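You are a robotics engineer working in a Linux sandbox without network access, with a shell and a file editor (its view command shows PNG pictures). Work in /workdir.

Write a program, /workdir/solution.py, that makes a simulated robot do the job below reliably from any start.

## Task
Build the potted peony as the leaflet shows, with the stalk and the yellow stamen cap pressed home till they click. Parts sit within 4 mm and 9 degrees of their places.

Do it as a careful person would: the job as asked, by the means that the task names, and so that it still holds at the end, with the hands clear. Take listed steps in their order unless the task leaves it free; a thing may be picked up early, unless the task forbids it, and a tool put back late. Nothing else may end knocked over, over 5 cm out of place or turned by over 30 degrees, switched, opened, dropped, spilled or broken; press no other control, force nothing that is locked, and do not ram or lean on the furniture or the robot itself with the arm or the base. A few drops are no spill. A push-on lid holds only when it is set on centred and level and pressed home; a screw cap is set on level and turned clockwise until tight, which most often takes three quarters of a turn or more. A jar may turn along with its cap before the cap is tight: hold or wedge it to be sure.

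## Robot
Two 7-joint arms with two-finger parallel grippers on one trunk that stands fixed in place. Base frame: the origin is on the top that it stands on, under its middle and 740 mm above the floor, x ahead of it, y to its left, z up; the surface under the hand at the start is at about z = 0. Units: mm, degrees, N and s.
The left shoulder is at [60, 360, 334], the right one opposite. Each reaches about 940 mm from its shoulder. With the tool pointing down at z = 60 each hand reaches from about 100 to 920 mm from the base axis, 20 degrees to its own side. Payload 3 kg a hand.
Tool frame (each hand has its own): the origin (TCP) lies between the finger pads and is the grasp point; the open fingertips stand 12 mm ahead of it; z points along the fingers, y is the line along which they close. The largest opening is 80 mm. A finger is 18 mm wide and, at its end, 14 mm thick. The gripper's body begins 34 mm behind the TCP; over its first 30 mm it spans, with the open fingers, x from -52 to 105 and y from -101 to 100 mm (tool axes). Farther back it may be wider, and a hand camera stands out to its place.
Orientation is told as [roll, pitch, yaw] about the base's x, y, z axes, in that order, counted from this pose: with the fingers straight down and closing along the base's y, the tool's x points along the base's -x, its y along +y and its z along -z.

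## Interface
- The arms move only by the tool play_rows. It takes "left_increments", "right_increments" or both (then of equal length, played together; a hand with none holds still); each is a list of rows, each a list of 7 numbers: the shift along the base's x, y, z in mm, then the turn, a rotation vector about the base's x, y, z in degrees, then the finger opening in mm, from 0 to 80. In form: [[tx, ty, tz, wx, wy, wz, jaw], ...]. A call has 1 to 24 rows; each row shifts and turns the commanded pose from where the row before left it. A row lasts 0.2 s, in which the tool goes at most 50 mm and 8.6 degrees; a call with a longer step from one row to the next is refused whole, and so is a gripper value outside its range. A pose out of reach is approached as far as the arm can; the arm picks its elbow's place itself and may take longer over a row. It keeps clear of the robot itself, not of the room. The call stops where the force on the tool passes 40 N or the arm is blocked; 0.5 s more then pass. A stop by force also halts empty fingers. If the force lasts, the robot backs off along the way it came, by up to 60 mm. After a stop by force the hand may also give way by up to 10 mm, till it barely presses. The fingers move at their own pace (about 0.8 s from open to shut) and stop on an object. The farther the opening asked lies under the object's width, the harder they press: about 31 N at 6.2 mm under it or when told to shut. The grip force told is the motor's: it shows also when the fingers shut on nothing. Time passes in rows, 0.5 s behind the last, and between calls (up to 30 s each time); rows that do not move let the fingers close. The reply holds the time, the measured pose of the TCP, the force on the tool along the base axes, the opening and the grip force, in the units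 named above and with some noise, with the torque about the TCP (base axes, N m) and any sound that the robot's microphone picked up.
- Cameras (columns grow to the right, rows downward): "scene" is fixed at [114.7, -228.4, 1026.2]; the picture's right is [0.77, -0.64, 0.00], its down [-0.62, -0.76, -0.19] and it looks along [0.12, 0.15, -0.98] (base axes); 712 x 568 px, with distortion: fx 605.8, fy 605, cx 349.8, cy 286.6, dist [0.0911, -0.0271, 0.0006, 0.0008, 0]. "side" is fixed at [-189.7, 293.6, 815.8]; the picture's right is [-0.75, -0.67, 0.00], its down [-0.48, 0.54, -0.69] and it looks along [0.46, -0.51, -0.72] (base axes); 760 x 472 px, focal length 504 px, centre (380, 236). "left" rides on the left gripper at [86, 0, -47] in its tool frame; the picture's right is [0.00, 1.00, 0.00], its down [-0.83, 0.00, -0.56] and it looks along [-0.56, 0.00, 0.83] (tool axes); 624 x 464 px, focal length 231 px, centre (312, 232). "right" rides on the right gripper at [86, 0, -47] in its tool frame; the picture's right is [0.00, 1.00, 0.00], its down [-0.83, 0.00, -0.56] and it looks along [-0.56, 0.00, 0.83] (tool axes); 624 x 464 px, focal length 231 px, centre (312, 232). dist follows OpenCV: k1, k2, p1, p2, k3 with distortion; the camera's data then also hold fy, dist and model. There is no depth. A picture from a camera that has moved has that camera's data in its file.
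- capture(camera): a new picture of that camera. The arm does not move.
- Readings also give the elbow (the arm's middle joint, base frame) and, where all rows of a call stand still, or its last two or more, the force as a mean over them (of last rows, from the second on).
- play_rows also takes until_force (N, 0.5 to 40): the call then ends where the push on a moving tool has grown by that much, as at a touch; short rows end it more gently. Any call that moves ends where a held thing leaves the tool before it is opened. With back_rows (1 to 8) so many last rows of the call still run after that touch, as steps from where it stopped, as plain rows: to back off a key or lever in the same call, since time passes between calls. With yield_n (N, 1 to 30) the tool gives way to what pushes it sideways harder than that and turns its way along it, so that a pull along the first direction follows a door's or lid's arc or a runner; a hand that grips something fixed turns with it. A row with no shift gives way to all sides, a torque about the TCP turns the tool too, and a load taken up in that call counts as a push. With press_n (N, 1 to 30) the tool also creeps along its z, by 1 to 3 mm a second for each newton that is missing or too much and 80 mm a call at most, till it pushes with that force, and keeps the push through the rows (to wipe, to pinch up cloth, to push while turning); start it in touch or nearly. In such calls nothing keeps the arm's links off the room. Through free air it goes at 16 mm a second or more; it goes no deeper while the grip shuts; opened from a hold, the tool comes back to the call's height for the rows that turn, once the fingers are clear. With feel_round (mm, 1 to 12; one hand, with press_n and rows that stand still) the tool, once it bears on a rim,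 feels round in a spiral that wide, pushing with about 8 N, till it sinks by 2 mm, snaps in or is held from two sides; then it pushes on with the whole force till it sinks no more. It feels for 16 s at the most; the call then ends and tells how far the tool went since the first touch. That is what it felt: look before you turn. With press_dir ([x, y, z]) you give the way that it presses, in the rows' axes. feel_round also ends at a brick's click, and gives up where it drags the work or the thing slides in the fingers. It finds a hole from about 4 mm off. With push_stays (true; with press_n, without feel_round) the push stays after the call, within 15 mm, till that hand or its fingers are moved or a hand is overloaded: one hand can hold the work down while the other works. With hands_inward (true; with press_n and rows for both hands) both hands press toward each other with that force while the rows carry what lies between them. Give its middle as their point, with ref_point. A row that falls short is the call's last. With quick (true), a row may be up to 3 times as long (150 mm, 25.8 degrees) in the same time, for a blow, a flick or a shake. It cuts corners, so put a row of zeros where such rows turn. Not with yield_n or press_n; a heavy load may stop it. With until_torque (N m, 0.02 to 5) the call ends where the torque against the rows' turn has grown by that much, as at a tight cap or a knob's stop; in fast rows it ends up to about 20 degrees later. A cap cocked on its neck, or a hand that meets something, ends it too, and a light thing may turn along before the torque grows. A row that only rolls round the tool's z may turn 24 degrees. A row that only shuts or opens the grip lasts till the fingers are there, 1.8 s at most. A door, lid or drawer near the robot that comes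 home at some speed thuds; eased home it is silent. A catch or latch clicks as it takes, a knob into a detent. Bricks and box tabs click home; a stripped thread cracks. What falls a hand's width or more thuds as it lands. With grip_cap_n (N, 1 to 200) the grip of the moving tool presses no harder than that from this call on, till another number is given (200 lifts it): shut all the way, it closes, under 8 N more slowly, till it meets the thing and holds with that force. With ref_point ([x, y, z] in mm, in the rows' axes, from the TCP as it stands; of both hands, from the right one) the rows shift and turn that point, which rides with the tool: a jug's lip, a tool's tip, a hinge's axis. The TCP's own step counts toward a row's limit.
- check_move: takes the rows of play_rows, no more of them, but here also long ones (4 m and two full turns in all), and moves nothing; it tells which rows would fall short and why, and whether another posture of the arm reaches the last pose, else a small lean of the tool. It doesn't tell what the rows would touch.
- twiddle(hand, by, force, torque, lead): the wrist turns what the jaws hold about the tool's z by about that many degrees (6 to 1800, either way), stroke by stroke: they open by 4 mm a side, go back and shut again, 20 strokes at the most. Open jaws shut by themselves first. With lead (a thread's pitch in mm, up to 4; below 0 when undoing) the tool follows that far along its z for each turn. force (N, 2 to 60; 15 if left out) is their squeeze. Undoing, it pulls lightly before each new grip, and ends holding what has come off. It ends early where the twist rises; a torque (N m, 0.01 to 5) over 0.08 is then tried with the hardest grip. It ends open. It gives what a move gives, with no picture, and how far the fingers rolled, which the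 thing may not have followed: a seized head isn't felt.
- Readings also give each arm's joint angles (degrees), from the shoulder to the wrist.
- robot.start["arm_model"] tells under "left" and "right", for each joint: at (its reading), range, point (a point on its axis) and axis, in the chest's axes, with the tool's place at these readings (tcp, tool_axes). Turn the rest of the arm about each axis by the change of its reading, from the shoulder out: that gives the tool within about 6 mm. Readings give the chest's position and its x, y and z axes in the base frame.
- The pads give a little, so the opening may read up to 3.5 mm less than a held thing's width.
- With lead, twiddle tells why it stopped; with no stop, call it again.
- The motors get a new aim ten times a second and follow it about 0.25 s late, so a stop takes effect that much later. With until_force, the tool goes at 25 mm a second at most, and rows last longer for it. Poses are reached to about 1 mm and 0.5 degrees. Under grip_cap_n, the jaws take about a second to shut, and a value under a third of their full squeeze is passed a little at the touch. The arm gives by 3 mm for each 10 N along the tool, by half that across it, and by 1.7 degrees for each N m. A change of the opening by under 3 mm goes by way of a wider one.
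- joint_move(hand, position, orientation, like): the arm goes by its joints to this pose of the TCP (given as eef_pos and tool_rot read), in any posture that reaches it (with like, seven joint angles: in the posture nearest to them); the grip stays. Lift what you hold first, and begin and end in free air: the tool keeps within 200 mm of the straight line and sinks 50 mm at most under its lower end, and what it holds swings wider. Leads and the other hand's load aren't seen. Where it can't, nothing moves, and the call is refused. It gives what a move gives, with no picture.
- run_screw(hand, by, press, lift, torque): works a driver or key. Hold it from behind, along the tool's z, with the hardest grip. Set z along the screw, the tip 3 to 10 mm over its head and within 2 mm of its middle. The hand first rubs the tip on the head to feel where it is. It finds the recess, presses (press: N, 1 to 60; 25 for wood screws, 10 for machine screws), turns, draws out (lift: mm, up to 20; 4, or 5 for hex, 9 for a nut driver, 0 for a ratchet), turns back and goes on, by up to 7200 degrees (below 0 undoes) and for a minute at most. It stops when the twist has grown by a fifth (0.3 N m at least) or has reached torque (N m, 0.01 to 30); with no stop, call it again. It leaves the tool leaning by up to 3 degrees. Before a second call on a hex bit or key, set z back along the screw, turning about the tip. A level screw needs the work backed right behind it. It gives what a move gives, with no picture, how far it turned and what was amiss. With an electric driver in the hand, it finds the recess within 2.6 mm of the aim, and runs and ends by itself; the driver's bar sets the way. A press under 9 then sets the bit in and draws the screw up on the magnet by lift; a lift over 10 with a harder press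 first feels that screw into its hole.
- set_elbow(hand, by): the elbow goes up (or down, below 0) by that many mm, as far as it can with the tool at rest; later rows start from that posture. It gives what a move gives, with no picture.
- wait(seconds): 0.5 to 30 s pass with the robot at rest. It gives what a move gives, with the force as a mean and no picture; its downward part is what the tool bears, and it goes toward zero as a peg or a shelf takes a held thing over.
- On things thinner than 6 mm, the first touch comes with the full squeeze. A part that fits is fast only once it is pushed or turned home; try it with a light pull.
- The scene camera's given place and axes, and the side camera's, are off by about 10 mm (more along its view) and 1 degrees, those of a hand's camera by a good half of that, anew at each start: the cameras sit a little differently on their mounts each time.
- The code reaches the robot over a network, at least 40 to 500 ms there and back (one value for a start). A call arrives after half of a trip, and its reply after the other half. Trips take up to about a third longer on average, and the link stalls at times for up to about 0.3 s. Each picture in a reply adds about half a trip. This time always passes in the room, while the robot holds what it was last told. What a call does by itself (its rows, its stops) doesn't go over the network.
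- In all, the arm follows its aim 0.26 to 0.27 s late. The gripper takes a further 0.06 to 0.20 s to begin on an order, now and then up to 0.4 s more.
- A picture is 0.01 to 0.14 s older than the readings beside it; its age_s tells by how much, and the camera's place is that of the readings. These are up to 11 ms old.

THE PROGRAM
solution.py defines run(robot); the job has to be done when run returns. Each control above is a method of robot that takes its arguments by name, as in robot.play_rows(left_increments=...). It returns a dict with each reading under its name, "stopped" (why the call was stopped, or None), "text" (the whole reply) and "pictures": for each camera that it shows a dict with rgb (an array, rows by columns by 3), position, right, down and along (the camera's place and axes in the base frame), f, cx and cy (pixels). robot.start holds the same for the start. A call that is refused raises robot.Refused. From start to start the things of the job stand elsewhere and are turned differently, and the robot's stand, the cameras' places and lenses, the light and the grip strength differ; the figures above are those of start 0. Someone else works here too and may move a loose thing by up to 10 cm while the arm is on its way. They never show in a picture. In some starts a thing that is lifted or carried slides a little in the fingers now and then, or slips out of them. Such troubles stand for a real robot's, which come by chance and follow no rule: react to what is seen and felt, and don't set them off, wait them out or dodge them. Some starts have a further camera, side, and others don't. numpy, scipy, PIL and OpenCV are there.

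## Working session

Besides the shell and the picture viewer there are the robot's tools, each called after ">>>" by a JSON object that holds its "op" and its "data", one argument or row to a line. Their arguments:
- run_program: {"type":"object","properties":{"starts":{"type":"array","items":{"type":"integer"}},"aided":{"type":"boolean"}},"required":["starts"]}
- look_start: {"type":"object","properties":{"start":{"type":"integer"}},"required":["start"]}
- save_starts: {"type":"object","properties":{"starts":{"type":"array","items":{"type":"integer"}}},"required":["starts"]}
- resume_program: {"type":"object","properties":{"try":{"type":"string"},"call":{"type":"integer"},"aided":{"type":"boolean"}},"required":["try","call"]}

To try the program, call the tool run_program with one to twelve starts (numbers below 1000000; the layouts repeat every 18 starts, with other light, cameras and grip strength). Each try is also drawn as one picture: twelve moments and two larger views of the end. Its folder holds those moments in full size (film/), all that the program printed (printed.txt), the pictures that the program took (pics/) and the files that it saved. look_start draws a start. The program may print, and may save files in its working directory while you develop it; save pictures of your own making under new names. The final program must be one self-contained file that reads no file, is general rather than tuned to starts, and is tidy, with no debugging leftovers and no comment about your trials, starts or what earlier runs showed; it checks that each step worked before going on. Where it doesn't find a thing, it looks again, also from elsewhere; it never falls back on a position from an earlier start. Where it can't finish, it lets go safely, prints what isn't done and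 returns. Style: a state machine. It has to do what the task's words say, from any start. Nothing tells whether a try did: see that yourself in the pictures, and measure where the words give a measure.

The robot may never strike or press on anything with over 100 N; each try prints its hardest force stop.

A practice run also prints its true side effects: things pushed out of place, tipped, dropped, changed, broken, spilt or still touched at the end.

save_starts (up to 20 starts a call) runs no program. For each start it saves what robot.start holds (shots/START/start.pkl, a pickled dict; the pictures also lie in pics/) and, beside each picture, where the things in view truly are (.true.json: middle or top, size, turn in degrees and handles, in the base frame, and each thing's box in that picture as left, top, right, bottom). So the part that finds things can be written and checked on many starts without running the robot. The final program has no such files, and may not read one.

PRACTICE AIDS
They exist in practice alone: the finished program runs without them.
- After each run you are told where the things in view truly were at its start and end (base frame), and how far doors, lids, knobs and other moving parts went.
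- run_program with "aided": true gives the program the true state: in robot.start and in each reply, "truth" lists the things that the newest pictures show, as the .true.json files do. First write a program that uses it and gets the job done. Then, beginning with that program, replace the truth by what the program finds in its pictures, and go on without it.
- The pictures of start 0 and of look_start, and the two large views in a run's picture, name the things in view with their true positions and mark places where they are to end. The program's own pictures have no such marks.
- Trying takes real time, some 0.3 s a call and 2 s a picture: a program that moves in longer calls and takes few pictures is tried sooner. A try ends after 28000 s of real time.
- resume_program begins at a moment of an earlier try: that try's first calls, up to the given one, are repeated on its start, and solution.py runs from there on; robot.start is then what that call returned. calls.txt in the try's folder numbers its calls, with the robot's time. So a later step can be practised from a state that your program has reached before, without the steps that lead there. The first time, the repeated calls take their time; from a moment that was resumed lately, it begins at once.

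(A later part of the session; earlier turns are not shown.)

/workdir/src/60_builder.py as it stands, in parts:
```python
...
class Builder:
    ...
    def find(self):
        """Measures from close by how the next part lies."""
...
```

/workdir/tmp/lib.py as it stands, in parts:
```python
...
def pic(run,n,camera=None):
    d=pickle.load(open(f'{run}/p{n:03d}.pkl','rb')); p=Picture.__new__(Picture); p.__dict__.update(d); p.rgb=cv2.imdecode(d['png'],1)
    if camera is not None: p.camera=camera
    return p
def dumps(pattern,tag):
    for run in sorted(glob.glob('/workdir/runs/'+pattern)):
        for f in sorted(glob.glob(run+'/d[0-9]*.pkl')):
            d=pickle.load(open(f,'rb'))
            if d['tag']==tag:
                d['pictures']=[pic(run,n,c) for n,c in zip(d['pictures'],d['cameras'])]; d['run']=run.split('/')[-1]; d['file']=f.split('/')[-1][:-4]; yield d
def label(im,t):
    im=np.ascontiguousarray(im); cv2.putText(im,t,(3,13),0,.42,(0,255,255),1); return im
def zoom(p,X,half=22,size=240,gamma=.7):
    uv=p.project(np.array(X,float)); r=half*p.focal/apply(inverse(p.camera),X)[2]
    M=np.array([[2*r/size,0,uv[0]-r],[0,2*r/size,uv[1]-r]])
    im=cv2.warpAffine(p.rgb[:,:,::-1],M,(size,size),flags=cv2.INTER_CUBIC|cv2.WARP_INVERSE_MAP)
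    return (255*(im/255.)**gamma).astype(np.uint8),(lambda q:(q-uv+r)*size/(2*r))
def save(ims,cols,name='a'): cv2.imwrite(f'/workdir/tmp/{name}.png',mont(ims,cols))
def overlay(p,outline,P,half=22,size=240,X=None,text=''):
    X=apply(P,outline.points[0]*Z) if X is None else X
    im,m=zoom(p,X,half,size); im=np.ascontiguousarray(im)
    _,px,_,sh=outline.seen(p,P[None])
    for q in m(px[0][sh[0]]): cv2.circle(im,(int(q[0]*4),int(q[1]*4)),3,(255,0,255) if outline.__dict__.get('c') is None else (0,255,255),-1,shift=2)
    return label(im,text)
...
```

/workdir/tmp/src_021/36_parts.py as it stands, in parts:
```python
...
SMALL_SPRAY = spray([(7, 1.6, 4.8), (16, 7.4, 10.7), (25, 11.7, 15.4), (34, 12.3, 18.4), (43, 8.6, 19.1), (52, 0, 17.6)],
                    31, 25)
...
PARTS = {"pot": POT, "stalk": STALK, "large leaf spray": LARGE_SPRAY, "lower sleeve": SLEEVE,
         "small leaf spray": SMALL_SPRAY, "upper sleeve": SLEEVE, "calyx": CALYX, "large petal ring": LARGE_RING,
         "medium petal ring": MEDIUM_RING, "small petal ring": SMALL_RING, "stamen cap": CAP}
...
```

```bash
cd /workdir && cat src/36_parts.py
```

```text
# ---------------------------------------------------------------------------------------------------- the parts

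@dataclass
class Grip:
    """How the fingers take a part: the tool's pose in the part's frame before and after they shut."""
    cost: float
    taken: np.ndarray
    held: np.ndarray
    opening: float
    width: float
    shallow: bool = False

    def standing(self, lean):
        """The part's pose with its foot on the ground, leaning so far that the hand, on the side of +x, rises."""
        return pose(lean / 7 * Z) @ turn(Y, -float(lean)) @ turn(Z, -azimuth_of(-self.held[:3, 2]))

    @property
    def by_the_foot(self):
        return self.held[2, 2] > 0.5

    def fits(self, opening):
        return abs(opening - self.width) < 3.5 + 0.15 * self.width


@dataclass(eq=False)
class Kind:
    """A sort of part. Its length is that of its hub; its sight, the elevations from which the hub shows."""
    colour: str
    length: float
    radius: float
    shape: Shape
    bulk: list
    grips: list
    sight: tuple = (15, 25, 35)
    rolls: bool = False
    underside: Shape = None
    foot_grips: list = ()

    @property
    def height(self):
        return max(s.at[2, 3] + s.half[2] for s in self.bulk)

    def solids(self, place, slop=0.0):
        return [Solid(place @ s.at, (s.half[0], s.half[1], s.half[2] + slop), s.radius + slop) for s in self.bulk]

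    def middle(self, place):
        return apply(place, self.length / 2 * Z)

    def footprint(self, points):
        """How far points lie outside of the part, as seen from above; a long one lies along x."""
        if self is STALK:
            return np.hypot(np.maximum(np.abs(points[..., 0]) - self.length / 2, 0), points[..., 1]) - self.radius
        if not self.shape.folds:
            return np.hypot(points[..., 0], points[..., 1]) - self.radius
        margin = self.shape.whole.points[len(self.shape.core.points):, :2].reshape(self.shape.folds, -1, 2)
        blades = [cv2.convexHull(np.r_[blade, [[0, 0]]].astype(np.float32)) for blade in margin]
        return np.reshape([-max(cv2.pointPolygonTest(blade, point, True) for blade in blades)
                           for point in points[..., :2].reshape(-1, 2).tolist()], points.shape[:-1])

    def spheres(self):
        """Spheres that cover the part."""
        if self.radius < 10:
            return balls(4 * Z, (self.length - 4) * Z, int(self.length / 14) + 1, self.radius + 4)
        size = min(self.height / 2 + 1, 18)
        levels = np.linspace(self.height - size + 3, size, int(self.height / size / 1.5) or 1)
        centres = np.concatenate([np.r_[circle(self.radius + 5 - size, z, 12), [z * Z]] for z in levels])
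        return np.c_[centres, np.full(len(centres), size)]


def side_grips(place, roll, spins, opening, width, leans=(0, 12, 21, 28, 35, 44, 51, 56)):
    """The fingers shut on two sides; the tool may lean about the line along which they shut."""
    tools = [(abs(lean) / 1.5, turn(Z, float(spin)) @ pose(place, DOWN) @ turn(Z, float(roll + flip)) @ turn(Y, float(lean)))
             for spin in spins for flip in (0, 180) for lean in {*leans, *np.negative(leans)}]
    return [Grip(cost, tool, tool, opening, width) for cost, tool in tools]


def awkward(grips):
    return [replace(grip, cost=grip.cost + 40) for grip in grips]


def from_below(grips, length=0.0):
    """The same grips on the other end of a part of this length."""
    other_end = end_for_end(pose(), length)
    return [replace(grip, taken=other_end @ grip.taken, held=other_end @ grip.held) for grip in grips]


def foot_grips(radius, depth):
    """The fingertips on the hub of an overturned part, which stands out by this depth."""
    grips = side_grips((FINGERTIP - depth) * Z, 0, ALL_ROUND, 2 * radius + 8, 2 * radius, (0,))
    return [replace(grip, shallow=True) for grip in from_below(grips)]


def rim_grips(place, lean, settled):
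    """One finger in the bowl and one outside; the ring swings round till its petals lie flat between them."""
    return [Grip(0, *[turn(Z, float(spin)) @ pose(place) @ turn(Y, float(angle)) @ pose(rotation=DOWN) @ turn(Z, roll)
                      for angle in (lean, settled)], 28, 11)
            for spin in range(0, 360, 15) for roll in (90.0, -90.0)]


def lying_grips(kind, place):
    """Grips on a part that lies on its side: slanting from its top end, or on its two ends."""
    upward = turn(Z, azimuth_of(place[2, :3]))
    ends = [pose()] + [end_for_end(pose(), kind.length)] * (kind is SLEEVE)
    grips = []
    for slant, flip, inset, end in itertools.product((43, 47, 55, 61, 66, 78, 90), (0.0, 180.0), (2, 5, 8), ends):
        corner = pose((1 - kind.radius, 0, kind.length - inset)) @ turn(Y, float(slant)) @ pose(rotation=DOWN)
        tool = corner @ pose((-9 * (slant < 90), 0, -FINGERTIP)) @ turn(Z, flip)
        grips.append(Grip(abs(slant - 47) / 3 + 2 * abs(inset - 4), upward @ end @ tool, tool, 2 * kind.radius + 14,
                          2 * kind.radius))
    flat = on_its_side(kind, kind.radius * Z, 0) @ turn(Z, 180.0)
    for grip in awkward(side_grips((0, 0, 17.5), 90, [0], kind.length + 18, kind.length)) * (kind is not STALK):
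        grips.append(replace(grip, taken=upward @ inverse(flat) @ grip.taken, held=inverse(flat) @ grip.held))
    return grips


def grips_at(kind, place):
    return kind.foot_grips if overturned(place) else lying_grips(kind, place) if lies(place) else kind.grips


def attitudes(kind, grip):
    """The poses, each with a cost, in which the grip can set the part down with the hand clear of the ground."""
    standing = [(lean, grip.standing(lean)) for lean in (0, 8, 15)] * (kind is not STALK)
    lying = [(60 + 3 * drop, on_its_side(kind, (kind.radius + drop) * Z, 0) @ turn(Z, 180.0) @ grip.standing(0))
             for drop in (0, 10)] * kind.rolls
    hand = moved_balls(grip.held, hand_balls(grip.opening))
    return [(cost, place) for cost, place in standing + lying if (apply(place, hand[:, :3])[:, 2] - hand[:, 3]).min() > 1]


def hub(radius, top, wall_from):
    return rim(radius, top - 0.4, 1) + rim(BORE, top - 0.3, 1, False) + wall(radius, wall_from, top)


def underside(radius, far_edges, folds=0):
    core = rim(radius, 0.4, -1) + rim(BORE, 0.3, -1, False)
    return Shape(core, core + far_edges, folds)


def spray(margin, grip_at, width):
    reach, half_width = margin[-1][0], max(point[1] for point in margin)
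    blades = [Solid(turn(Z, 120.0 * k) @ pose((0.6 * reach, 0, 13)), (0.4 * reach - half_width, 0, 8), half_width + 1)
              for k in range(3)]
    core, edges = hub(7.2, 16, 5), leaves(margin, 3)
    return Kind("green", 16, reach, Shape(core, core + edges, 3), blades + [cylinder(pose(), 9, 0, 16)],
                side_grips((grip_at, 0, 20), 0, (0, 120, 240), width + 20, width), (20, 30, 40),
                underside=underside(7.2, edges, 3), foot_grips=foot_grips(7.2, 4))


def petal_ring(colour, inner, outer, grips, sight):
    """A bowl of two layers of petals, each given by the radius and the height of its rim."""
    core = hub(7.4, 16, 7)
    bulk = [cylinder(pose(), 0.65 * outer[0], 0, 12), cylinder(pose(), outer[0] + 1.5, 12, inner[1] + 1)]
    return Kind(colour, 16, outer[0], Shape(core, core + rim(*inner, 1, slack=0.8) + rim(*outer, 1, slack=0.8)),
                bulk, grips, sight, underside=underside(7.4, rim(*outer, -1, slack=0.8)), foot_grips=foot_grips(7.4, 1.5))


def plain(outline):
    return Shape(outline, outline)


def stalk_tip(top, bare):
    """The stalk's upper end at this height, with so much of it bare."""
    return rim(3.9, top - 1.8, 1) + rim(2.5, top, 1, False) + wall(3.85, top - bare, top - 1)


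BORE = 4.65
ALL_ROUND = range(0, 180, 15)
SOCKET_MOUTH, SOCKET_FLOOR, COLLAR_TOP = 65, 36, 56.5
SOCKET = rim(6, SOCKET_MOUTH, 1, False) + rim(9.2, 64.4, 1)
FOOT, TIP = rim(3.9, 1.5, -1) + wall(3.85, 1, 30), stalk_tip(210, 25)
SHAFT = wall(3.85, 30, 50) + rim(7.2, 55, 1, slack=0.5) + wall(3.85, 62, 150)
STALK_FOOT = Shape(FOOT, FOOT + SHAFT)

POT = Kind("green", 0, 44, Shape(SOCKET, SOCKET + rim(44.25, 70, 1, False, 0.3) + rim(48, 69, 1, slack=0.3)),
           [cylinder(pose(), 42, 0, 35), cylinder(pose(), 45, 35, 56), cylinder(pose(), 49.5, 56, 71)], [])
STALK = Kind("green", 210, 4, Shape(TIP, TIP + wall(3.85, 150, 185) + SHAFT), [cylinder(pose(), 4, 0, 210)],
             side_grips((0, 0, 200), 0, ALL_ROUND, 30, 7.5, (0, 15)), (20, 30, 40), True)
SLEEVE = Kind("green", 25, 7, plain(tube(7, BORE, 0.2, 24.7)), [cylinder(pose(), 7, 0, 25)],
              side_grips((0, 0, 20.5), 0, ALL_ROUND, 32, 13.5), rolls=True)
CAP_BODY = rim(7.8, 17, 1) + wall(7.8, 0, 17) + rim(7.7, 0.2, -1)
CAP_BORE = rim(4.5, 0, -1, False)
CAP_GRIPS = (side_grips((0, 0, 23), 0, ALL_ROUND, 32, 15, (0, 12, 21))
             + side_grips((0, 0, 20), 0, ALL_ROUND, 32, 15, (28, 35, 44, 51, 56)))
CAP = Kind("yellow", 20, 8, Shape(CAP_BODY, CAP_BODY + rim(7.8, 8.7, 0, slack=0.5) + CAP_BORE),
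           [cylinder(pose(), 8, 0, 20)], CAP_GRIPS, rolls=True, foot_grips=from_below(CAP_GRIPS, 20))
LARGE_SPRAY = spray([(7, 1.8, 5.7), (19.9, 9.8, 11.3), (32.8, 15.9, 16.1), (45.7, 16.9, 19.1), (58.6, 11.7, 19.7),
                     (71.5, 0, 18.1)], 42, 34)
SMALL_SPRAY = spray([(7, 1.6, 4.8), (16, 7.4, 10.7), (25, 11.7, 15.4), (34, 12.3, 18.4), (43, 8.6, 19.1), (52, 0, 17.6)],
                    31, 25)
SEPAL = [(8, 1.6, 7), (11.7, 4.3, 9.7), (15.5, 5.7, 11.7), (19.2, 5.5, 12.9), (22.9, 3.9, 13), (26.6, 0, 11.9)]
CALYX = Kind("green", 14, 26.6, Shape(hub(8.3, 14.3, 2), hub(8.3, 14.3, 2) + leaves(SEPAL, 5), 5),
             [cylinder(pose(), 27, 0, 15)], side_grips((3, 0, 17.5), 90, range(0, 360, 72), 66, 45)
             + awkward(side_grips((23, 0, 17.5), 0, range(0, 360, 72), 26, 11)), (20, 30, 40),
             underside=underside(8.3, leaves(SEPAL, 5), 5), foot_grips=foot_grips(8.3, 5.5))
LARGE_RING = petal_ring("pale", (47.5, 31.5), (52.5, 26.3), rim_grips((45, 0, 30), 31, 48), (27, 33, 39))
MEDIUM_RING = petal_ring("pink", (37.75, 31), (42.75, 25.2), rim_grips((36, 0, 30.5), 26, 43), (32, 38, 44))
SMALL_RING = petal_ring("pink", (25, 25.8), (27.75, 21.5), side_grips((0, 0, 24), 0, ALL_ROUND, 72, 53.5), (36, 42, 48))

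# In the leaflet's order.
PARTS = {"pot": POT, "stalk": STALK, "large leaf spray": LARGE_SPRAY, "lower sleeve": SLEEVE,
         "small leaf spray": SMALL_SPRAY, "upper sleeve": SLEEVE, "calyx": CALYX, "large petal ring": LARGE_RING,
         "medium petal ring": MEDIUM_RING, "small petal ring": SMALL_RING, "stamen cap": CAP}
TIP_HEIGHT = SOCKET_FLOOR + STALK.length


def seat_height(name):
    """How high over the pot's bottom the part's foot belongs."""
    if name == "stalk":
        return SOCKET_FLOOR
    below = list(PARTS)[2:list(PARTS).index(name)]
    return SOCKET_FLOOR + COLLAR_TOP + sum(PARTS[other].length for other in below)
```

```bash
cd /workdir && cat > tmp/u1.py <<'E'
exec(open('/workdir/tmp/lib.py').read())
ims=[]
for d in dumps('021_*','aim'):
    if d['found'] is None:
        k=PARTS[d['name']]
        for p in d['pictures']:
            ims.append(overlay(p,k.shape.core,d['guess'],half=30,size=220,text=d['run'][-2:]+d['name'][:9]+str(p.number)))
print(len(ims)); save(ims,6)
E
python3 tmp/u1.py
```

```text
34
```

View /workdir/tmp/a.png

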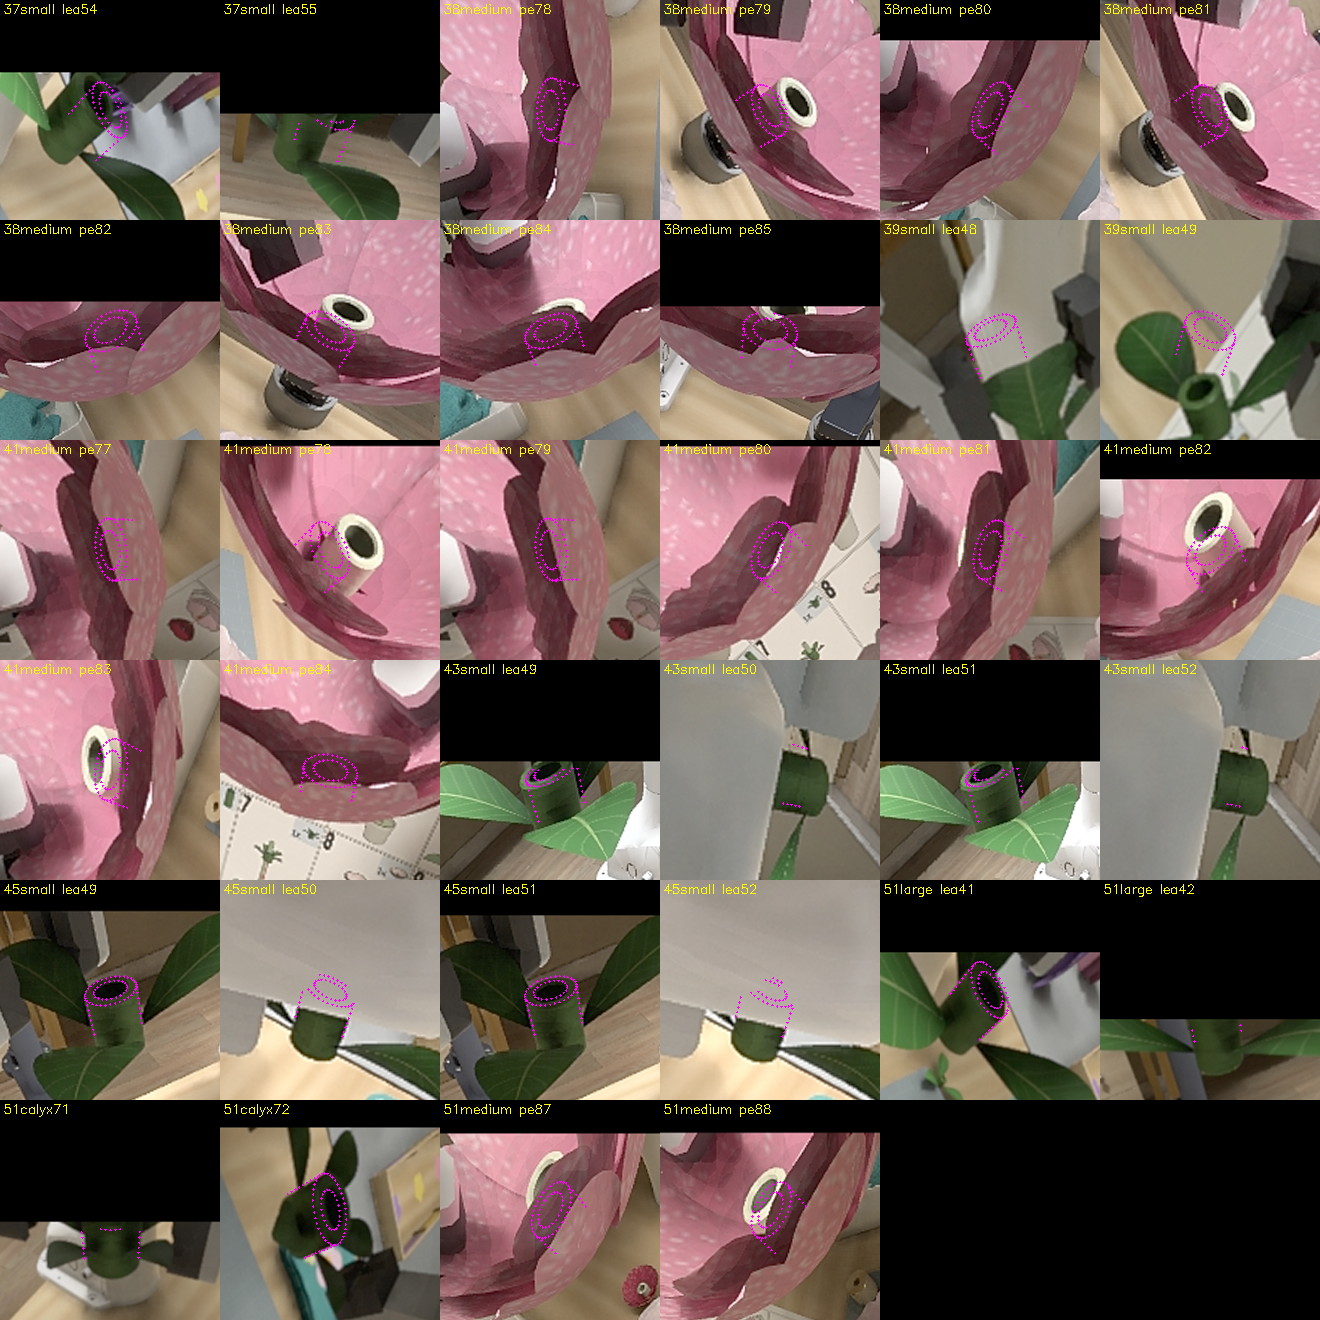

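```bash
cd /workdir && cat src/30_camera.py | sed -n 1,75p; cat > tmp/u2.py <<'E'
exec(open('/workdir/tmp/lib.py').read())
save([label(pic('/workdir/runs/021_start%d'%s,n).rgb[:,:,::-1].copy(),'%d %d'%(s,n)) for s,n in ((43,50),(45,50),(39,48),(39,49))],2)
E
python3 tmp/u2.py
```

```text
# ---------------------------------------------------------------------------------------------------- hand cameras

PALM_ROWS = 28
FAINT = 0.035
LENS = pose((86, 0, -47), turn(Y, -34.15)[:3, :3] @ np.array([Y, -X, Z]).T)


class Picture:
    """A picture of a hand camera. The camera's pose has x to the right, y down and z along the view."""

    def __init__(self, hand, data, mount_error, tool, blockers):
        self.hand, self.rgb, self.focal, self.tool, self.blockers = hand, data["rgb"], data["f"], tool, blockers
        self.centre = np.array([data["cx"], data["cy"]]) - 0.5
        self.camera = tool @ LENS @ mount_error

    @property
    def eye(self):
        return self.camera[:3, 3]

    def project(self, points):
        local = apply(inverse(self.camera), points)
        return local[..., :2] / np.maximum(local[..., 2:], 1e-3) * self.focal + self.centre

    def rays(self, pixels):
        return np.c_[(pixels - self.centre) / self.focal, np.ones(len(pixels))]

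    @cached_property
    def free_range(self):
        """How far the view is free of the robot, at every third pixel."""
        rows, columns = np.mgrid[1:self.rgb.shape[0]:3, 1:self.rgb.shape[1]:3]
        rays = unit(self.rays(np.c_[columns.ravel(), rows.ravel()])) @ self.camera[:3, :3].T
        ranges = free_ranges(self.eye, rays, self.blockers).reshape(rows.shape).astype(np.float32)
        ranges[rows > self.rgb.shape[0] - PALM_ROWS] = 0
        ranges[[0, -1]] = ranges[:, [0, -1]] = 0
        return cv2.erode(ranges, np.ones((2, 2)))

    def shows(self, points):
        return np.linalg.norm(points - self.eye, axis=-1) < sample(self.free_range, (self.project(points) - 1) / 3)

    def chroma(self):
        """The logarithms of red and of blue over green."""
        logs = np.log(cv2.GaussianBlur(self.rgb.astype(np.float32), (0, 0), 0.8) + 6)
        return logs[..., [0, 2]] - logs[..., [1]]

    @cached_property
    def slopes(self):
        """How fast each colour changes to the right and downward, for the brightness there."""
        smooth = cv2.GaussianBlur(self.rgb.astype(np.float32), (0, 0), 0.7)
        level = 8 * (cv2.GaussianBlur(smooth.mean(2), (0, 0), 2)[..., None] + 25)
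        return [cv2.Sobel(smooth, -1, dx, 1 - dx) / level for dx in (1, 0)]

    @cached_property
    def edges(self):
        """Cosine and sine of twice the direction across the edge at each pixel; near nought where there is none."""
        dx, dy = self.slopes
        xx, yy, xy = (dx * dx).sum(2), (dy * dy).sum(2), (dx * dy).sum(2)
        around = cv2.GaussianBlur(xx + yy, (0, 0), 1.5)
        return np.dstack([xx - yy, 2 * xy]) / (0.6 * (xx + yy) + 0.4 * around + FAINT ** 2)[..., None]

    @cached_property
    def wide_edges(self):
        return 2 * cv2.GaussianBlur(self.edges, (0, 0), 2.5)


def free_ranges(eye, rays, blockers):
    """How far each ray of unit length goes before it meets one of the spheres."""
    offsets = blockers[:, :3] - eye
    along = np.float32(rays) @ np.float32(offsets.T)
    inside = np.float32(blockers[:, 3] ** 2 - (offsets ** 2).sum(1)) + along ** 2
    return np.where((inside > 0) & (along > 0), along - np.sqrt(np.abs(inside)), FAR).min(-1, initial=FAR)


def sample(image, pixels):
    flat = np.reshape(pixels, (-1, 2)).astype(np.float32)
    padded = np.resize(flat, (len(flat) // 1024 + 1, 1024, 2))
```

View /workdir/tmp/a.png

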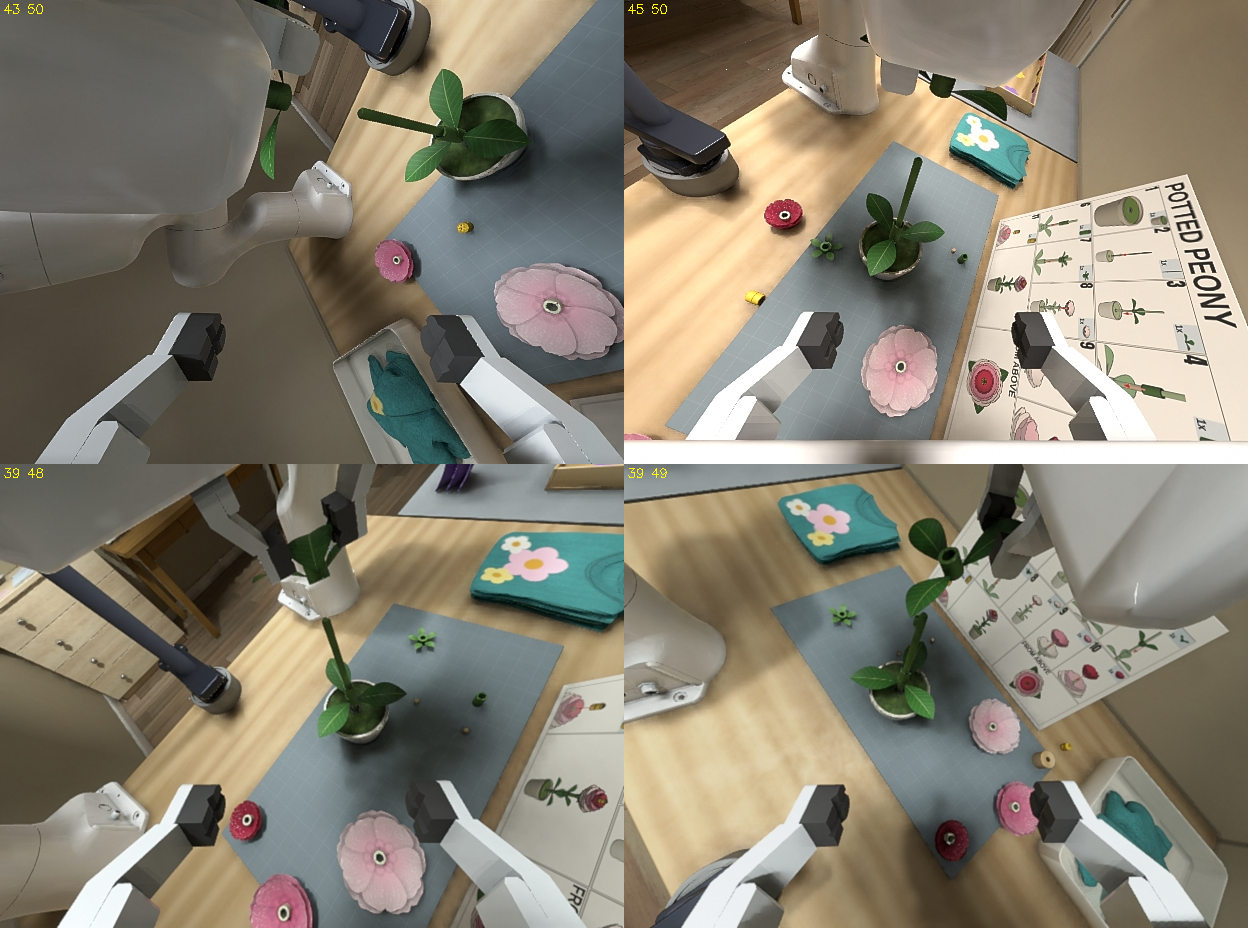

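```bash
cd /workdir && cat > tmp/u3.py <<'E'
import re,glob,collections
r=collections.defaultdict(list)
for f in sorted(glob.glob('/workdir/runs/021_*/printed.txt')+glob.glob('/workdir/runs/018_*/printed.txt')):
    name=None
    for l in open(f):
        m=re.search(r"\] (\w+) \['(.*?)'\]",l)
        if m: name=m[2]
        m=re.search(r"in hand \[(.*?)\] tilt (\S+) tcp r,h (\S+) (\S+) lean (\S+) was (\S+)",l)
        if m: r[name].append("%s:%.0f(%.0f>%.0f)"%(f.split('start')[1][:2],float(m[2]),float(m[6]),float(m[5])))
for k,v in r.items(): print(k,' '.join(v))
E
python3 tmp/u3.py; sed -n '/carry \[.large leaf spray.\]/,/next_part \[.large leaf/p' runs/021_start51/printed.txt | head -5; sed -n '/585.2 c307/,/657/p' runs/021_start51/printed.txt | cut -c1-150 | head -40
```

```text
stalk 18:1(0>1) 22:1(0>1) 24:0(0>0) 28:2(0>2) 33:1(0>1) 36:0(0>0) 37:0(0>0) 38:1(0>1) 39:1(0>1) 41:0(0>0) 43:1(0>1) 44:2(0>2) 45:1(0>1) 51:0(0>0)
large leaf spray 18:0(0>0) 22:1(0>1) 24:1(0>1) 28:0(0>0) 33:24(0>24) 36:1(0>1) 37:1(0>1) 38:1(0>0) 39:0(0>0) 41:1(0>1) 43:5(0>5) 44:0(0>0) 45:0(0>0) 51:0(0>0)
lower sleeve 18:2(0>2) 22:2(0>2) 24:0(0>0) 28:1(55>56) 33:6(0>6) 36:0(0>0) 37:0(0>0) 38:0(12>12) 39:0(0>0) 41:0(12>12) 43:0(0>0) 44:0(0>0) 45:0(12>12) 51:0(0>0)
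small leaf spray 18:1(0>1) 22:1(0>1) 24:2(0>2) 28:0(0>0) 36:1(0>1) 37:1(0>1) 38:0(12>12) 39:37(0>37) 39:2(21>23) 41:1(0>1) 43:1(0>1) 44:0(0>0) 45:1(0>1) 51:1(21>20)
upper sleeve 18:3(61>64) 22:3(21>24) 24:2(0>2) 28:1(0>1) 36:0(90>90) 37:0(0>0) 38:0(0>0) 39:0(0>0) 41:0(12>12) 43:0(0>0) 44:0(0>0) 45:0(0>0) 51:0(0>0)
calyx 18:1(0>1) 22:1(0>1) 24:1(12>12) 28:2(0>2) 36:1(0>1) 37:5(51>49) 38:1(0>1) 39:3(0>3) 41:2(0>2) 43:3(0>3) 44:0(0>0) 45:1(12>12) 51:2(0>2)
large petal ring 18:5(48>45) 22:2(48>48) 24:7(48>53) 28:6(48>51) 36:10(48>51) 37:8(48>54) 37:2(54>55) 38:6(48>52) 39:9(48>53) 39:2(53>53) 41:2(48>46) 43:6(48>44) 44:9(48>51) 45:3(48>46) 51:3(48>45)
medium petal ring 18:7(43>44) 22:4(43>43) 24:8(43>39) 24:1(39>39) 28:10(43>37) 28:1(37>38) 36:7(43>44) 37:6(43>42) 38:7(43>42) 39:12(43>47) 41:1(43>42) 43:8(43>38) 43:1(38>40) 44:7(43>41) 45:3(43>41) 51:7(43>37)
small petal ring 18:2(12>11) 22:1(0>1) 24:1(0>1) 28:3(0>3) 36:3(12>10) 36:4(10>6) 37:1(0>1) 38:1(0>1) 39:1(0>1) 41:3(0>3) 43:1(0>1) 44:1(0>1) 45:1(0>1) 51:2(12>10)
stamen cap 18:4(0>4) 18:7(0>7) 18:4(7>4) 18:3(4>3) 18:3(3>3) 18:15(3>12) 22:1(0>1) 22:1(0>1) 22:1(0>1) 24:2(0>2) 28:0(0>0) 36:0(0>0) 37:0(0>0) 38:0(0>0) 39:0(12>12) 41:0(12>12) 43:0(12>12) 44:0(0>0) 45:0(0>0) 51:0(12>12)
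[387.4 c195] carry ['large leaf spray'] left s42 cpu 118
[393.1 c198] aim ['large leaf spray'] left s43 cpu 119
[402.6 c206]   fit [41, 42] [0.97 0.83] [82. 82.] [99.] [297.4 -67.4   7.9] z[ 0.    -0.001  1.   ]
[402.6 c206]   fit [41, 42] [0.79 0.41] [72.  6.] [92. 92. 96. 86.] [297.  -66.5 315.8] z[-0.004  0.004  1.   ]
[402.6 c206]   fit [41, 42] [0. 0.] [0. 0.] [-31. -38. -39.   7.] [280.9 -79.8 340.4] z[-0.383  0.556  0.738]
[585.2 c307] refused left [  72.    7.  -54.  164. -136.   -8.   54.] [  73.    8.  -52.  162. -156.  -12.   74.]
[585.2 c307]   beware left 32.19
[594.4 c310] refused left [  7.   6.  32. 160. 151. -12. -36.] [ 10.   6.  29. 162. 157. -12. -42.]
[594.4 c310]   beware left 32.19
[599.1 c311] joints off left [-16.28   7.9   36.01 162.1    0.41 -11.39   4.74] [ -5.72   0.8    9.49  -0.6   15.29   0.39 -12.14]
[599.1 c312] refused left [-22.   9.  46. 162.  16. -11.  -7.] [ -40.   10.   40.  164. -150.  -11.   46.]
[602.1 c314] refused left [-34.   9.  46. 163. -64. -10.  17.] [ -40.   10.   40.  164. -150.  -11.   46.]
[604.3 c316] refused left [ -37.   10.   44.  162. -112.  -10.   36.] [ -40.   10.   40.  164. -150.  -11.   46.]
[605.7 c318] refused left [ -40.    8.   41.  166. -121.  -10.   28.] [ -40.   10.   40.  164. -150.  -11.   46.]
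[605.7 c318]   beware left 19.62
[605.7 c318]   options 3 left
[617.4 c324] refused right [ 32.  -1.   8. 124. -10.  58.   8.] [ 61.  38.  14. 105. -17.  38.  10.]
[619.0 c326] refused right [ 46.  19.  12. 114. -14.  48.  10.] [ 61.  38.  14. 105. -17.  38.  10.]
[620.4 c328] refused right [ 52.  29.  15. 109. -17.  44.  11.] [ 61.  38.  14. 105. -17.  38.  10.]
[621.6 c330] refused right [ 55.  34.  16. 107. -19.  41.  12.] [ 61.  38.  14. 105. -17.  38.  10.]
[621.6 c330]   beware right 371.67
[627.4 c334] refused right [ 20.  70.  63.  85. -56.  87.  12.] [ 28.  73.  68.  86. -66.  81.  30.]
[628.8 c336] refused right [ 25.  69.  63.  86. -58.  82.  20.] [ 28.  73.  68.  86. -66.  81.  30.]
[628.8 c336]   beware right 407.15
[628.8 c336]   options 3 right
[641.6 c343] refused right [ 33.  -1.   7. 124.  -9.  58.   8.] [ 61.  38.  14. 105. -17.  38.  10.]
[643.2 c345] refused right [ 46.  19.  12. 114. -14.  48.   9.] [ 61.  38.  14. 105. -17.  38.  10.]
[644.6 c347] refused right [ 52.  29.  15. 109. -17.  44.  11.] [ 61.  38.  14. 105. -17.  38.  10.]
[645.8 c349] refused right [ 55.  34.  16. 107. -19.  42.  12.] [ 61.  38.  14. 105. -17.  38.  10.]
[645.8 c349]   beware right 371.67
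[649.7 c351] refused right [  9.  39.  70. 113. -92.  95.  13.] [ 28.  73.  68.  86. -66.  81.  30.]
[651.2 c353] refused right [ 20.  54.  67.  99. -78.  87.  21.] [ 28.  73.  68.  86. -66.  81.  30.]
[652.7 c355] refused right [ 24.  63.  66.  92. -71.  83.  25.] [ 28.  73.  68.  86. -66.  81.  30.]
[653.9 c357] refused right [ 27.  65.  64.  89. -65.  80.  27.] [ 28.  73.  68.  86. -66.  81.  30.]
[653.9 c357]   beware right 407.15
[666.3 c364]   still at [0.77] [168] [0. 0. 0.]
[674.7 c370]   shut 24.00 25 [ 0.12 -0.18 -0.06] 10.22
[677.3 c372] deliver ['small leaf spray'] right s63 cpu 168
[677.3 c372] carry ['small leaf spray'] right s64 cpu 168
[682.0 c374] aim ['small leaf spray'] right s65 cpu 168
[700.8 c384]   fit [57, 58] [0.77 0.99] [82. 82.] [95.] [296.9 -67.4   8.3] z[ 0.    -0.001  1.   ]
[700.8 c384]   fit [57, 58] [0.87 0.76] [72. 72.] [132. 132. 132. 101.] [296.1 -66.6 314.5] z[-0.003 -0.021  1.   ]
[700.8 c384]   eyes [(138, 129), (61, 127)]
[700.8 c384]   in hand [-0.23  0.35  0.04] tilt 1.17 tcp r,h 31.07 20.31 lean 20.36 was 21.00
[700.8 c384]   plant [-0.04 -1.03  1.46] [296.99 -67.57 254.31]
```

```bash
cd /workdir && sed -n '/pick \[.small petal ring.\]/,$p' runs/021_start36/printed.txt | grep -n "" | sed -n '1,12p' | cut -c1-170; echo ...; grep -n -B22 -A12 "it did not go on" runs/021_start36/printed.txt | cut -c1-170
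```

```text
1:[1220.1 c639] pick ['small petal ring'] right s113 cpu 275
2:[1229.9 c640] no route
3:[1229.9 c640]   options 3 right
4:[1229.9 c640] no route
5:[1229.9 c640]   options 3 right
6:[1262.4 c650] no route
7:[1262.4 c650]   options 3 left
8:[1284.8 c658]   still at [0.8] [189] [0. 0. 0.]
9:[1292.7 c663]   shut 53.50 53.50 [-0.25 -0.41 -1.2 ] 12.00
10:[1295.5 c665] deliver ['small petal ring'] right s114 cpu 302
11:[1295.5 c665] carry ['small petal ring'] right s115 cpu 302
12:[1295.5 c665] no route
...
274-[1229.9 c640]   options 3 right
275-[1262.4 c650] no route
276-[1262.4 c650]   options 3 left
277-[1284.8 c658]   still at [0.8] [189] [0. 0. 0.]
278-[1292.7 c663]   shut 53.50 53.50 [-0.25 -0.41 -1.2 ] 12.00
279-[1295.5 c665] deliver ['small petal ring'] right s114 cpu 302
280-[1295.5 c665] carry ['small petal ring'] right s115 cpu 302
281-[1295.5 c665] no route
282-[1305.2 c667] refused right [ 17.  13.  63. 151. 157. -27. -70.] [ 27. -12.  37. 129. 158.   4. -54.]
283-[1318.4 c674] aim ['small petal ring'] right s116 cpu 311
284-small petal ring: no free way for the arm
285-[1331.0 c680] recover ['small petal ring'] right s117 cpu 314
286-[1331.0 c680] deliver ['small petal ring'] right s118 cpu 314
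287-[1331.0 c680] carry ['small petal ring'] right s119 cpu 314
288-[1346.6 c688] aim ['small petal ring'] right s120 cpu 315
289-[1362.0 c696]   fit [111, 112] [0.71 0.79] [66. 66.] [59.] [ 265.3 -160.2    7.4] z[-0. -0.  1.]
290-[1362.0 c696]   fit [111, 112] [0.73 0.83] [69. 69.] [94. 94. 94. 94.] [ 267.5 -160.1  318. ] z[0.044 0.005 0.999]
291-[1362.0 c696]   eyes [(59, 216), (-20, 218)]
292-[1362.0 c696]   in hand [-1.91 -0.   -1.73] tilt 2.68 tcp r,h 3.20 22.59 lean 9.69 was 12.00
293-[1362.0 c696]   plant [ 0.08  0.24 -0.83] [ 265.24 -160.18  253.45]
294-[1362.0 c696] thread ['small petal ring'] right s121 cpu 322
295-[1371.6 c700]   threaded 13 -0.86 [-0.1, 0.0, 0.7] 52.50
296:small petal ring: it did not go on
297-[1371.6 c700] recover ['small petal ring'] right s122 cpu 322
298-[1373.7 c701] deliver ['small petal ring'] right s123 cpu 322
299-[1373.7 c701] carry ['small petal ring'] right s124 cpu 322
300-[1384.9 c707] aim ['small petal ring'] right s125 cpu 323
301-[1403.2 c717]   fit [113, 114] [0.63 0.53] [66. 66.] [37.] [ 264.3 -160.2    7.3] z[-0.     0.001  1.   ]
302-[1403.2 c717]   fit [113, 114] [1.01 1.07] [69. 69.] [142. 142. 144. 142.] [ 267.8 -161.2  315.1] z[ 0.066 -0.007  0.998]
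303-[1403.2 c717]   eyes [(19, 176), (-20, 177)]
304-[1403.2 c717]   in hand [-2.45 -0.5  -0.18] tilt 3.67 tcp r,h 7.09 22.42 lean 6.07 was 9.69
305-[1403.2 c717]   plant [-0.99  0.2  -0.16] [ 264.25 -159.98  253.29]
306-[1403.2 c717] thread ['small petal ring'] right s126 cpu 330
307-[1414.8 c722]   threaded 18 17.71 [-0.3, -0.5, -0.1] 52.50
308-[1414.8 c722] release ['small petal ring'] right s127 cpu 330
```

```bash
cd /workdir && cat > tmp/u4.py <<'E'
import re,glob
for f in sorted(glob.glob('/workdir/runs/0*/printed.txt')):
    name=None;st=None;L=open(f).read().splitlines();n=0
    for i,l in enumerate(L):
        m=re.search(r"\] (\w+) \['(.*?)'\]",l)
        if m: name=m[2];st=m[1]
        if 'STOPPED' in l and 'left the tool' in l:
            print(f.split('/')[3],l.split(']')[0],name,st,l.split('STOPPED')[1][:12],l[l.find('[(['):][:40])
E
python3 tmp/u4.py; ls runs | awk -F_ '{print $1}' | uniq -c | tr '\n' ' '
```

```text
014_start1 [297.8 c3 None None  joint_move  e
017_start17 [442.6 c282 upper sleeve carry  joint_move  e
017_start9 [598.8 c324 upper sleeve carry  joint_move  e
018_start18 [457.8 c243 small leaf spray carry  joint_move  [([270.3, 182.1, 77.6], 0.1)] None
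018_start33 [743.5 c440 small leaf spray move_aside  joint_move  [([455.5, 246.9, 155.9], 0.0)] None
020_start5 [273.9 c139 large petal ring pick  play_rows s [([295.4, 150.0, 53.8], 0.0)] None
020_start5 [330.9 c166 large petal ring hand_over  joint_move  [([483.4, 80.9, 188.0], 0.2)] None
020_start5 [453.1 c229 medium petal ring pick  play_rows s [([396.9, 5.9, 395.2], 0.0)] None
021_start36 [328.1 c163 large leaf spray carry  joint_move  [([500.6, 85.0, 294.8], 0.0)] None
021_start36 [759.3 c388 upper sleeve pick  play_rows s [([172.5, 57.5, 38.2], 0.0)] None
      1 002       1 003       1 004       1 005       1 006       1 007       1 008       1 009       1 010       3 011       6 012       1 013       1 014       1 015       1 016       4 017       6 018       1 019       7 020       9 021 
```

```bash
cd /workdir && cat > tmp/u5.py <<'E'
exec(open('/workdir/tmp/lib.py').read())
ims=[]
for tag in 'check','find':
  for d in dumps('021_*',tag):
    if d['found'] is None:
        k=PARTS[d['name']]
        for p in d['pictures']:
            ims.append(overlay(p,k.shape.core,d['guess'],half=30 if tag=='check' else 110,size=300,text=d['run'][-2:]+tag+d['name'][:9]+str(p.number)))
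print(len(ims)); save(ims,4)
E
python3 tmp/u5.py; grep -B3 "not seen in its place" runs/021_start39/printed.txt | cut -c1-170;  grep -B8 -A6 "neither hand" runs/021_start51/printed.txt | cut -c1-170
```

```text
8
[582.9 c315] release ['small leaf spray'] left s61 cpu 165
[586.3 c318] check ['small leaf spray'] left s62 cpu 165
[604.3 c328]   fit [52, 53] [0.05 0.14] [72. 72.] [-52.] [313.9 106.8 142.7] z[ 0.049 -0.003  0.999]
small leaf spray: it is not seen in its place
[604.3 c328] recover ['small leaf spray'] left s63 cpu 167
[604.3 c328] check ['small leaf spray'] left s64 cpu 167
[617.5 c336]   fit [54, 55] [0.18 0.01] [72. 72.] [-58.] [308.4 103.3 146.9] z[-0.14   0.067  0.988]
small leaf spray: it is not seen in its place
[135.8 c68] next_part ['medium petal ring'] right s15 cpu 56
[135.8 c68] look_ahead ['small petal ring'] right s16 cpu 56
[135.8 c68] next_part ['small petal ring'] right s17 cpu 56
[135.8 c68] look_ahead ['stamen cap'] right s18 cpu 56
[135.8 c68] find ['stamen cap'] right s19 cpu 57
[148.7 c75]   fit [21, 22] [0.62 0.48] [80. 80.] [36. 34. 10. -3.] [193.8 -43.6   7.8] z[ 0.932  0.354 -0.08 ]
[158.4 c79]   bore [11.6] [21] 0.77
[163.2 c80] pick ['stamen cap'] right s20 cpu 64
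stamen cap: neither hand can get at it
[163.2 c80] recover ['stamen cap'] left s21 cpu 67
[163.2 c80] find ['stamen cap'] left s22 cpu 67
[175.9 c86]   fit [24, 25] [0.47 0.56] [60. 80.] [32. 27.  5. 22.] [194.  -43.6   7.8] z[ 0.935  0.355 -0.002]
[186.8 c90]   bore [10.69] [21] 0.81
[191.6 c91] pick ['stamen cap'] right s23 cpu 75
stamen cap: neither hand can get at it
[191.6 c91] recover ['stamen cap'] left s24 cpu 79
[191.6 c91] find ['stamen cap'] left s25 cpu 79
[206.5 c98]   fit [27, 28] [0.59 0.67] [80. 79.] [54. 51. 15. 20.] [209.6 -37.1   7.1] z[-0.929 -0.366  0.056]
[221.9 c102]   bore [14.52] [21] -0.78
[227.7 c103] pick ['stamen cap'] right s26 cpu 87
[234.9 c106] refused right [ 26. -19.  -6. 155. -69.  25. -98.] [  48.    2.  -14.  168. -137.  -27. -203.]
```

View /workdir/tmp/a.png

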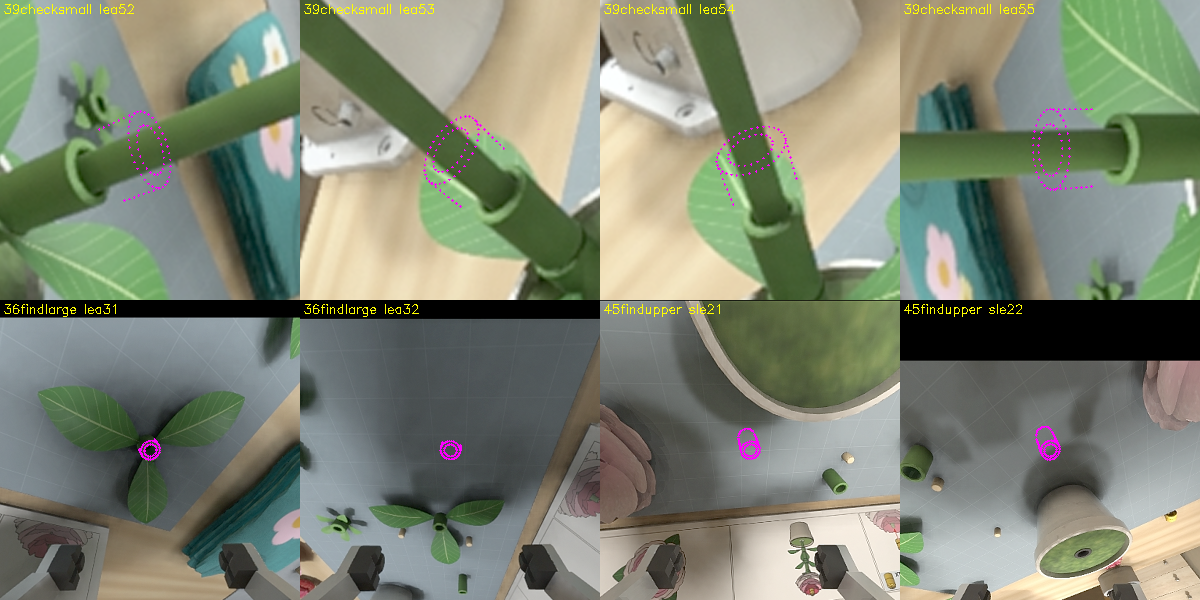

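```bash
cd /workdir && sed -n '/pick \[.small leaf spray.\]/,/next_part \[.small leaf spray/p' runs/021_start39/printed.txt | cut -c1-160 | head -60; cat > tmp/u6.py <<'E'
exec(open('/workdir/tmp/lib.py').read())
ims=[]
r='/workdir/runs/021_start51'
for n in (21,22,23,24,25,26,27,28,29):
    ims.append(label(zoom(pic(r,n),(201,-41,8),20,240)[0],str(n)))
r='/workdir/runs/021_start39'
for d in dumps('021_start39','aim'):
    if d['name']=='small leaf spray' and d['found'] is not None:
        for p in d['pictures']: ims.append(overlay(p,SMALL_SPRAY.shape.whole,d['found'],half=60,size=240,text=str(p.number)))
save(ims,5)
E
python3 tmp/u6.py
```

```text
[464.0 c262] pick ['small leaf spray'] left s52 cpu 142
[484.7 c267] joints off left [  59.64   -1.87   -2.07  151.19  -51.6    14.82 -119.7 ] [-19.14  -0.13  19.37   0.11   0.9   -0.22  -0.5 ]
[487.6 c268] joints off left [  77.99    1.37  -33.84  166.58 -141.01  -12.27 -173.5 ] [-28.39  -0.07  29.14  -0.38  -2.79   0.17   3.5 ]
[490.1 c271]   still at [0.86] [168] [0. 0. 0.]
[494.0 c273]   drift left [  60.   13.  -18.  160. -151.   -8. -178.] [-16.   6.  15.  -1.   1.   6.  -3.] [-18.   6.  15.  -1.   4.   6.  -8.]
[496.0 c275]   shut 24.30 25 [ 0.95 -0.51 -1.8 ] 0.00
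[498.5 c277] deliver ['small leaf spray'] left s53 cpu 144
[498.5 c277] carry ['small leaf spray'] left s54 cpu 144
[498.5 c278] refused left [  82.    9.  -37.  161. -156.  -13. -170.] [  92.  -35.  -31.  167. -151.   22.  -85.]
[498.5 c279] refused left [  82.    9.  -37.  161. -156.  -13. -170.] [  87.  -13.  -34.  164. -154.    5. -128.]
[511.1 c284] aim ['small leaf spray'] left s55 cpu 145
[526.9 c293]   fit [48, 49] [0.93 0.66] [82. 82.] [82.] [311.  105.4   7.6] z[-0.001 -0.     1.   ]
[526.9 c293]   fit [48, 49] [0.34 0.82] [26. 72.] [72. 71. 71. 71.] [319.7  96.9 301.7] z[-0.444  0.386  0.809]
[526.9 c293]   fit [48, 49] [0.31 0.81] [26. 72.] [68. 71. 71. 71.] [320.   96.9 301.8] z[-0.462  0.389  0.797]
[526.9 c293]   eyes [(-40, 171), (-141, 174)]
[526.9 c293]   plant [ 0.09  0.81 -0.72] [310.82 105.37 253.6 ]
small leaf spray: it is not to be made out in the hand
[526.9 c293] recover ['small leaf spray'] left s56 cpu 157
[526.9 c293] deliver ['small leaf spray'] left s57 cpu 157
[526.9 c293] carry ['small leaf spray'] left s58 cpu 157
[546.1 c299] aim ['small leaf spray'] left s59 cpu 158
[566.8 c310]   fit [50, 51] [0.96 0.72] [82. 82.] [88.] [311.1 104.9   7.8] z[-0.001 -0.     1.   ]
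[566.8 c310]   fit [50, 51] [0.49 0.73] [17. 72.] [63. 60. 64. 60.] [318.6  96.3 302.1] z[-0.443  0.405  0.8  ]
[566.8 c310]   eyes [(-41, 171), (-141, 174)]
[566.8 c310]   in hand [-11.69  -4.3   13.39] tilt 36.94 tcp r,h 35.39 15.90 lean 36.94 was 0.00
[566.8 c310]   plant [ 0.11 -0.5   0.2 ] [310.93 104.87 253.81]
[566.8 c310] thread ['small leaf spray'] left s60 cpu 165
[582.9 c315]   threaded 35 35.31 [1.1, 0.4, 0.8] 23.90
[582.9 c315] release ['small leaf spray'] left s61 cpu 165
[586.3 c318] check ['small leaf spray'] left s62 cpu 165
[604.3 c328]   fit [52, 53] [0.05 0.14] [72. 72.] [-52.] [313.9 106.8 142.7] z[ 0.049 -0.003  0.999]
small leaf spray: it is not seen in its place
[604.3 c328] recover ['small leaf spray'] left s63 cpu 167
[604.3 c328] check ['small leaf spray'] left s64 cpu 167
[617.5 c336]   fit [54, 55] [0.18 0.01] [72. 72.] [-58.] [308.4 103.3 146.9] z[-0.14   0.067  0.988]
small leaf spray: it is not seen in its place
[617.5 c336] recover ['small leaf spray'] left s65 cpu 169
[617.5 c336] survey ['small leaf spray'] left s66 cpu 169
[652.8 c365]   spot pale 52.50 0.82 [436. -40.]
[652.8 c365]   spot green 52 0.93 [290. 200.]
[652.8 c365]   spot pink 42.75 0.90 [ 374. -172.]
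[652.8 c365]   spot pink 27.75 0.87 [ 252. -130.]
[652.8 c365]   spot green 26.60 0.88 [320. 304.]
[652.8 c365]   spot yellow 8 0.99 [ 554. -170.]
[652.8 c365]   spot green 7 0.96 [446. 228.]
[652.8 c365] find ['small leaf spray'] left s67 cpu 177
[668.4 c372]   fit [64, 65] [0.93 0.93] [72. 72.] [197. 197. 197. 143.] [289.4 199.5   7.5] z[-0.002  0.006  1.   ]
[668.4 c372]   fit [64, 65] [1.02 0.89] [56. 56.] [88. 89. 88. 90.] [289.3 199.8  23.5] z[ 0.05   0.081 -0.995]
[668.4 c372] pick ['small leaf spray'] right s68 cpu 190
[703.5 c382]   still at [0.88] [168] [0. 0. 0.]
[711.1 c388]   shut 24.40 25 [-0.91  0.35 -0.4 ] 21.00
[713.5 c390] deliver ['small leaf spray'] right s69 cpu 194
[713.5 c390] carry ['small leaf spray'] right s70 cpu 194
[720.1 c394] aim ['small leaf spray'] right s71 cpu 195
[727.6 c401]   fit [67, 68] [0.96 0.99] [82. 82.] [111.] [311.1 105.2   8.1] z[0.001 0.    1.   ]
[727.6 c401]   fit [67, 68] [0.95 0.93] [72. 68.] [152. 152. 152. 152.] [309.9 108.1 315.9] z[0.021 0.017 1.   ]
[727.6 c401]   eyes [(58, 127), (-2, 127)]
[727.6 c401]   in hand [ 0.84 -3.51  0.14] tilt 1.60 tcp r,h 32.68 18.94 lean 22.53 was 21.00
[727.6 c401]   plant [0.32 0.36 0.28] [311.25 105.23 254.09]
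[727.6 c401] thread ['small leaf spray'] right s72 cpu 201
```

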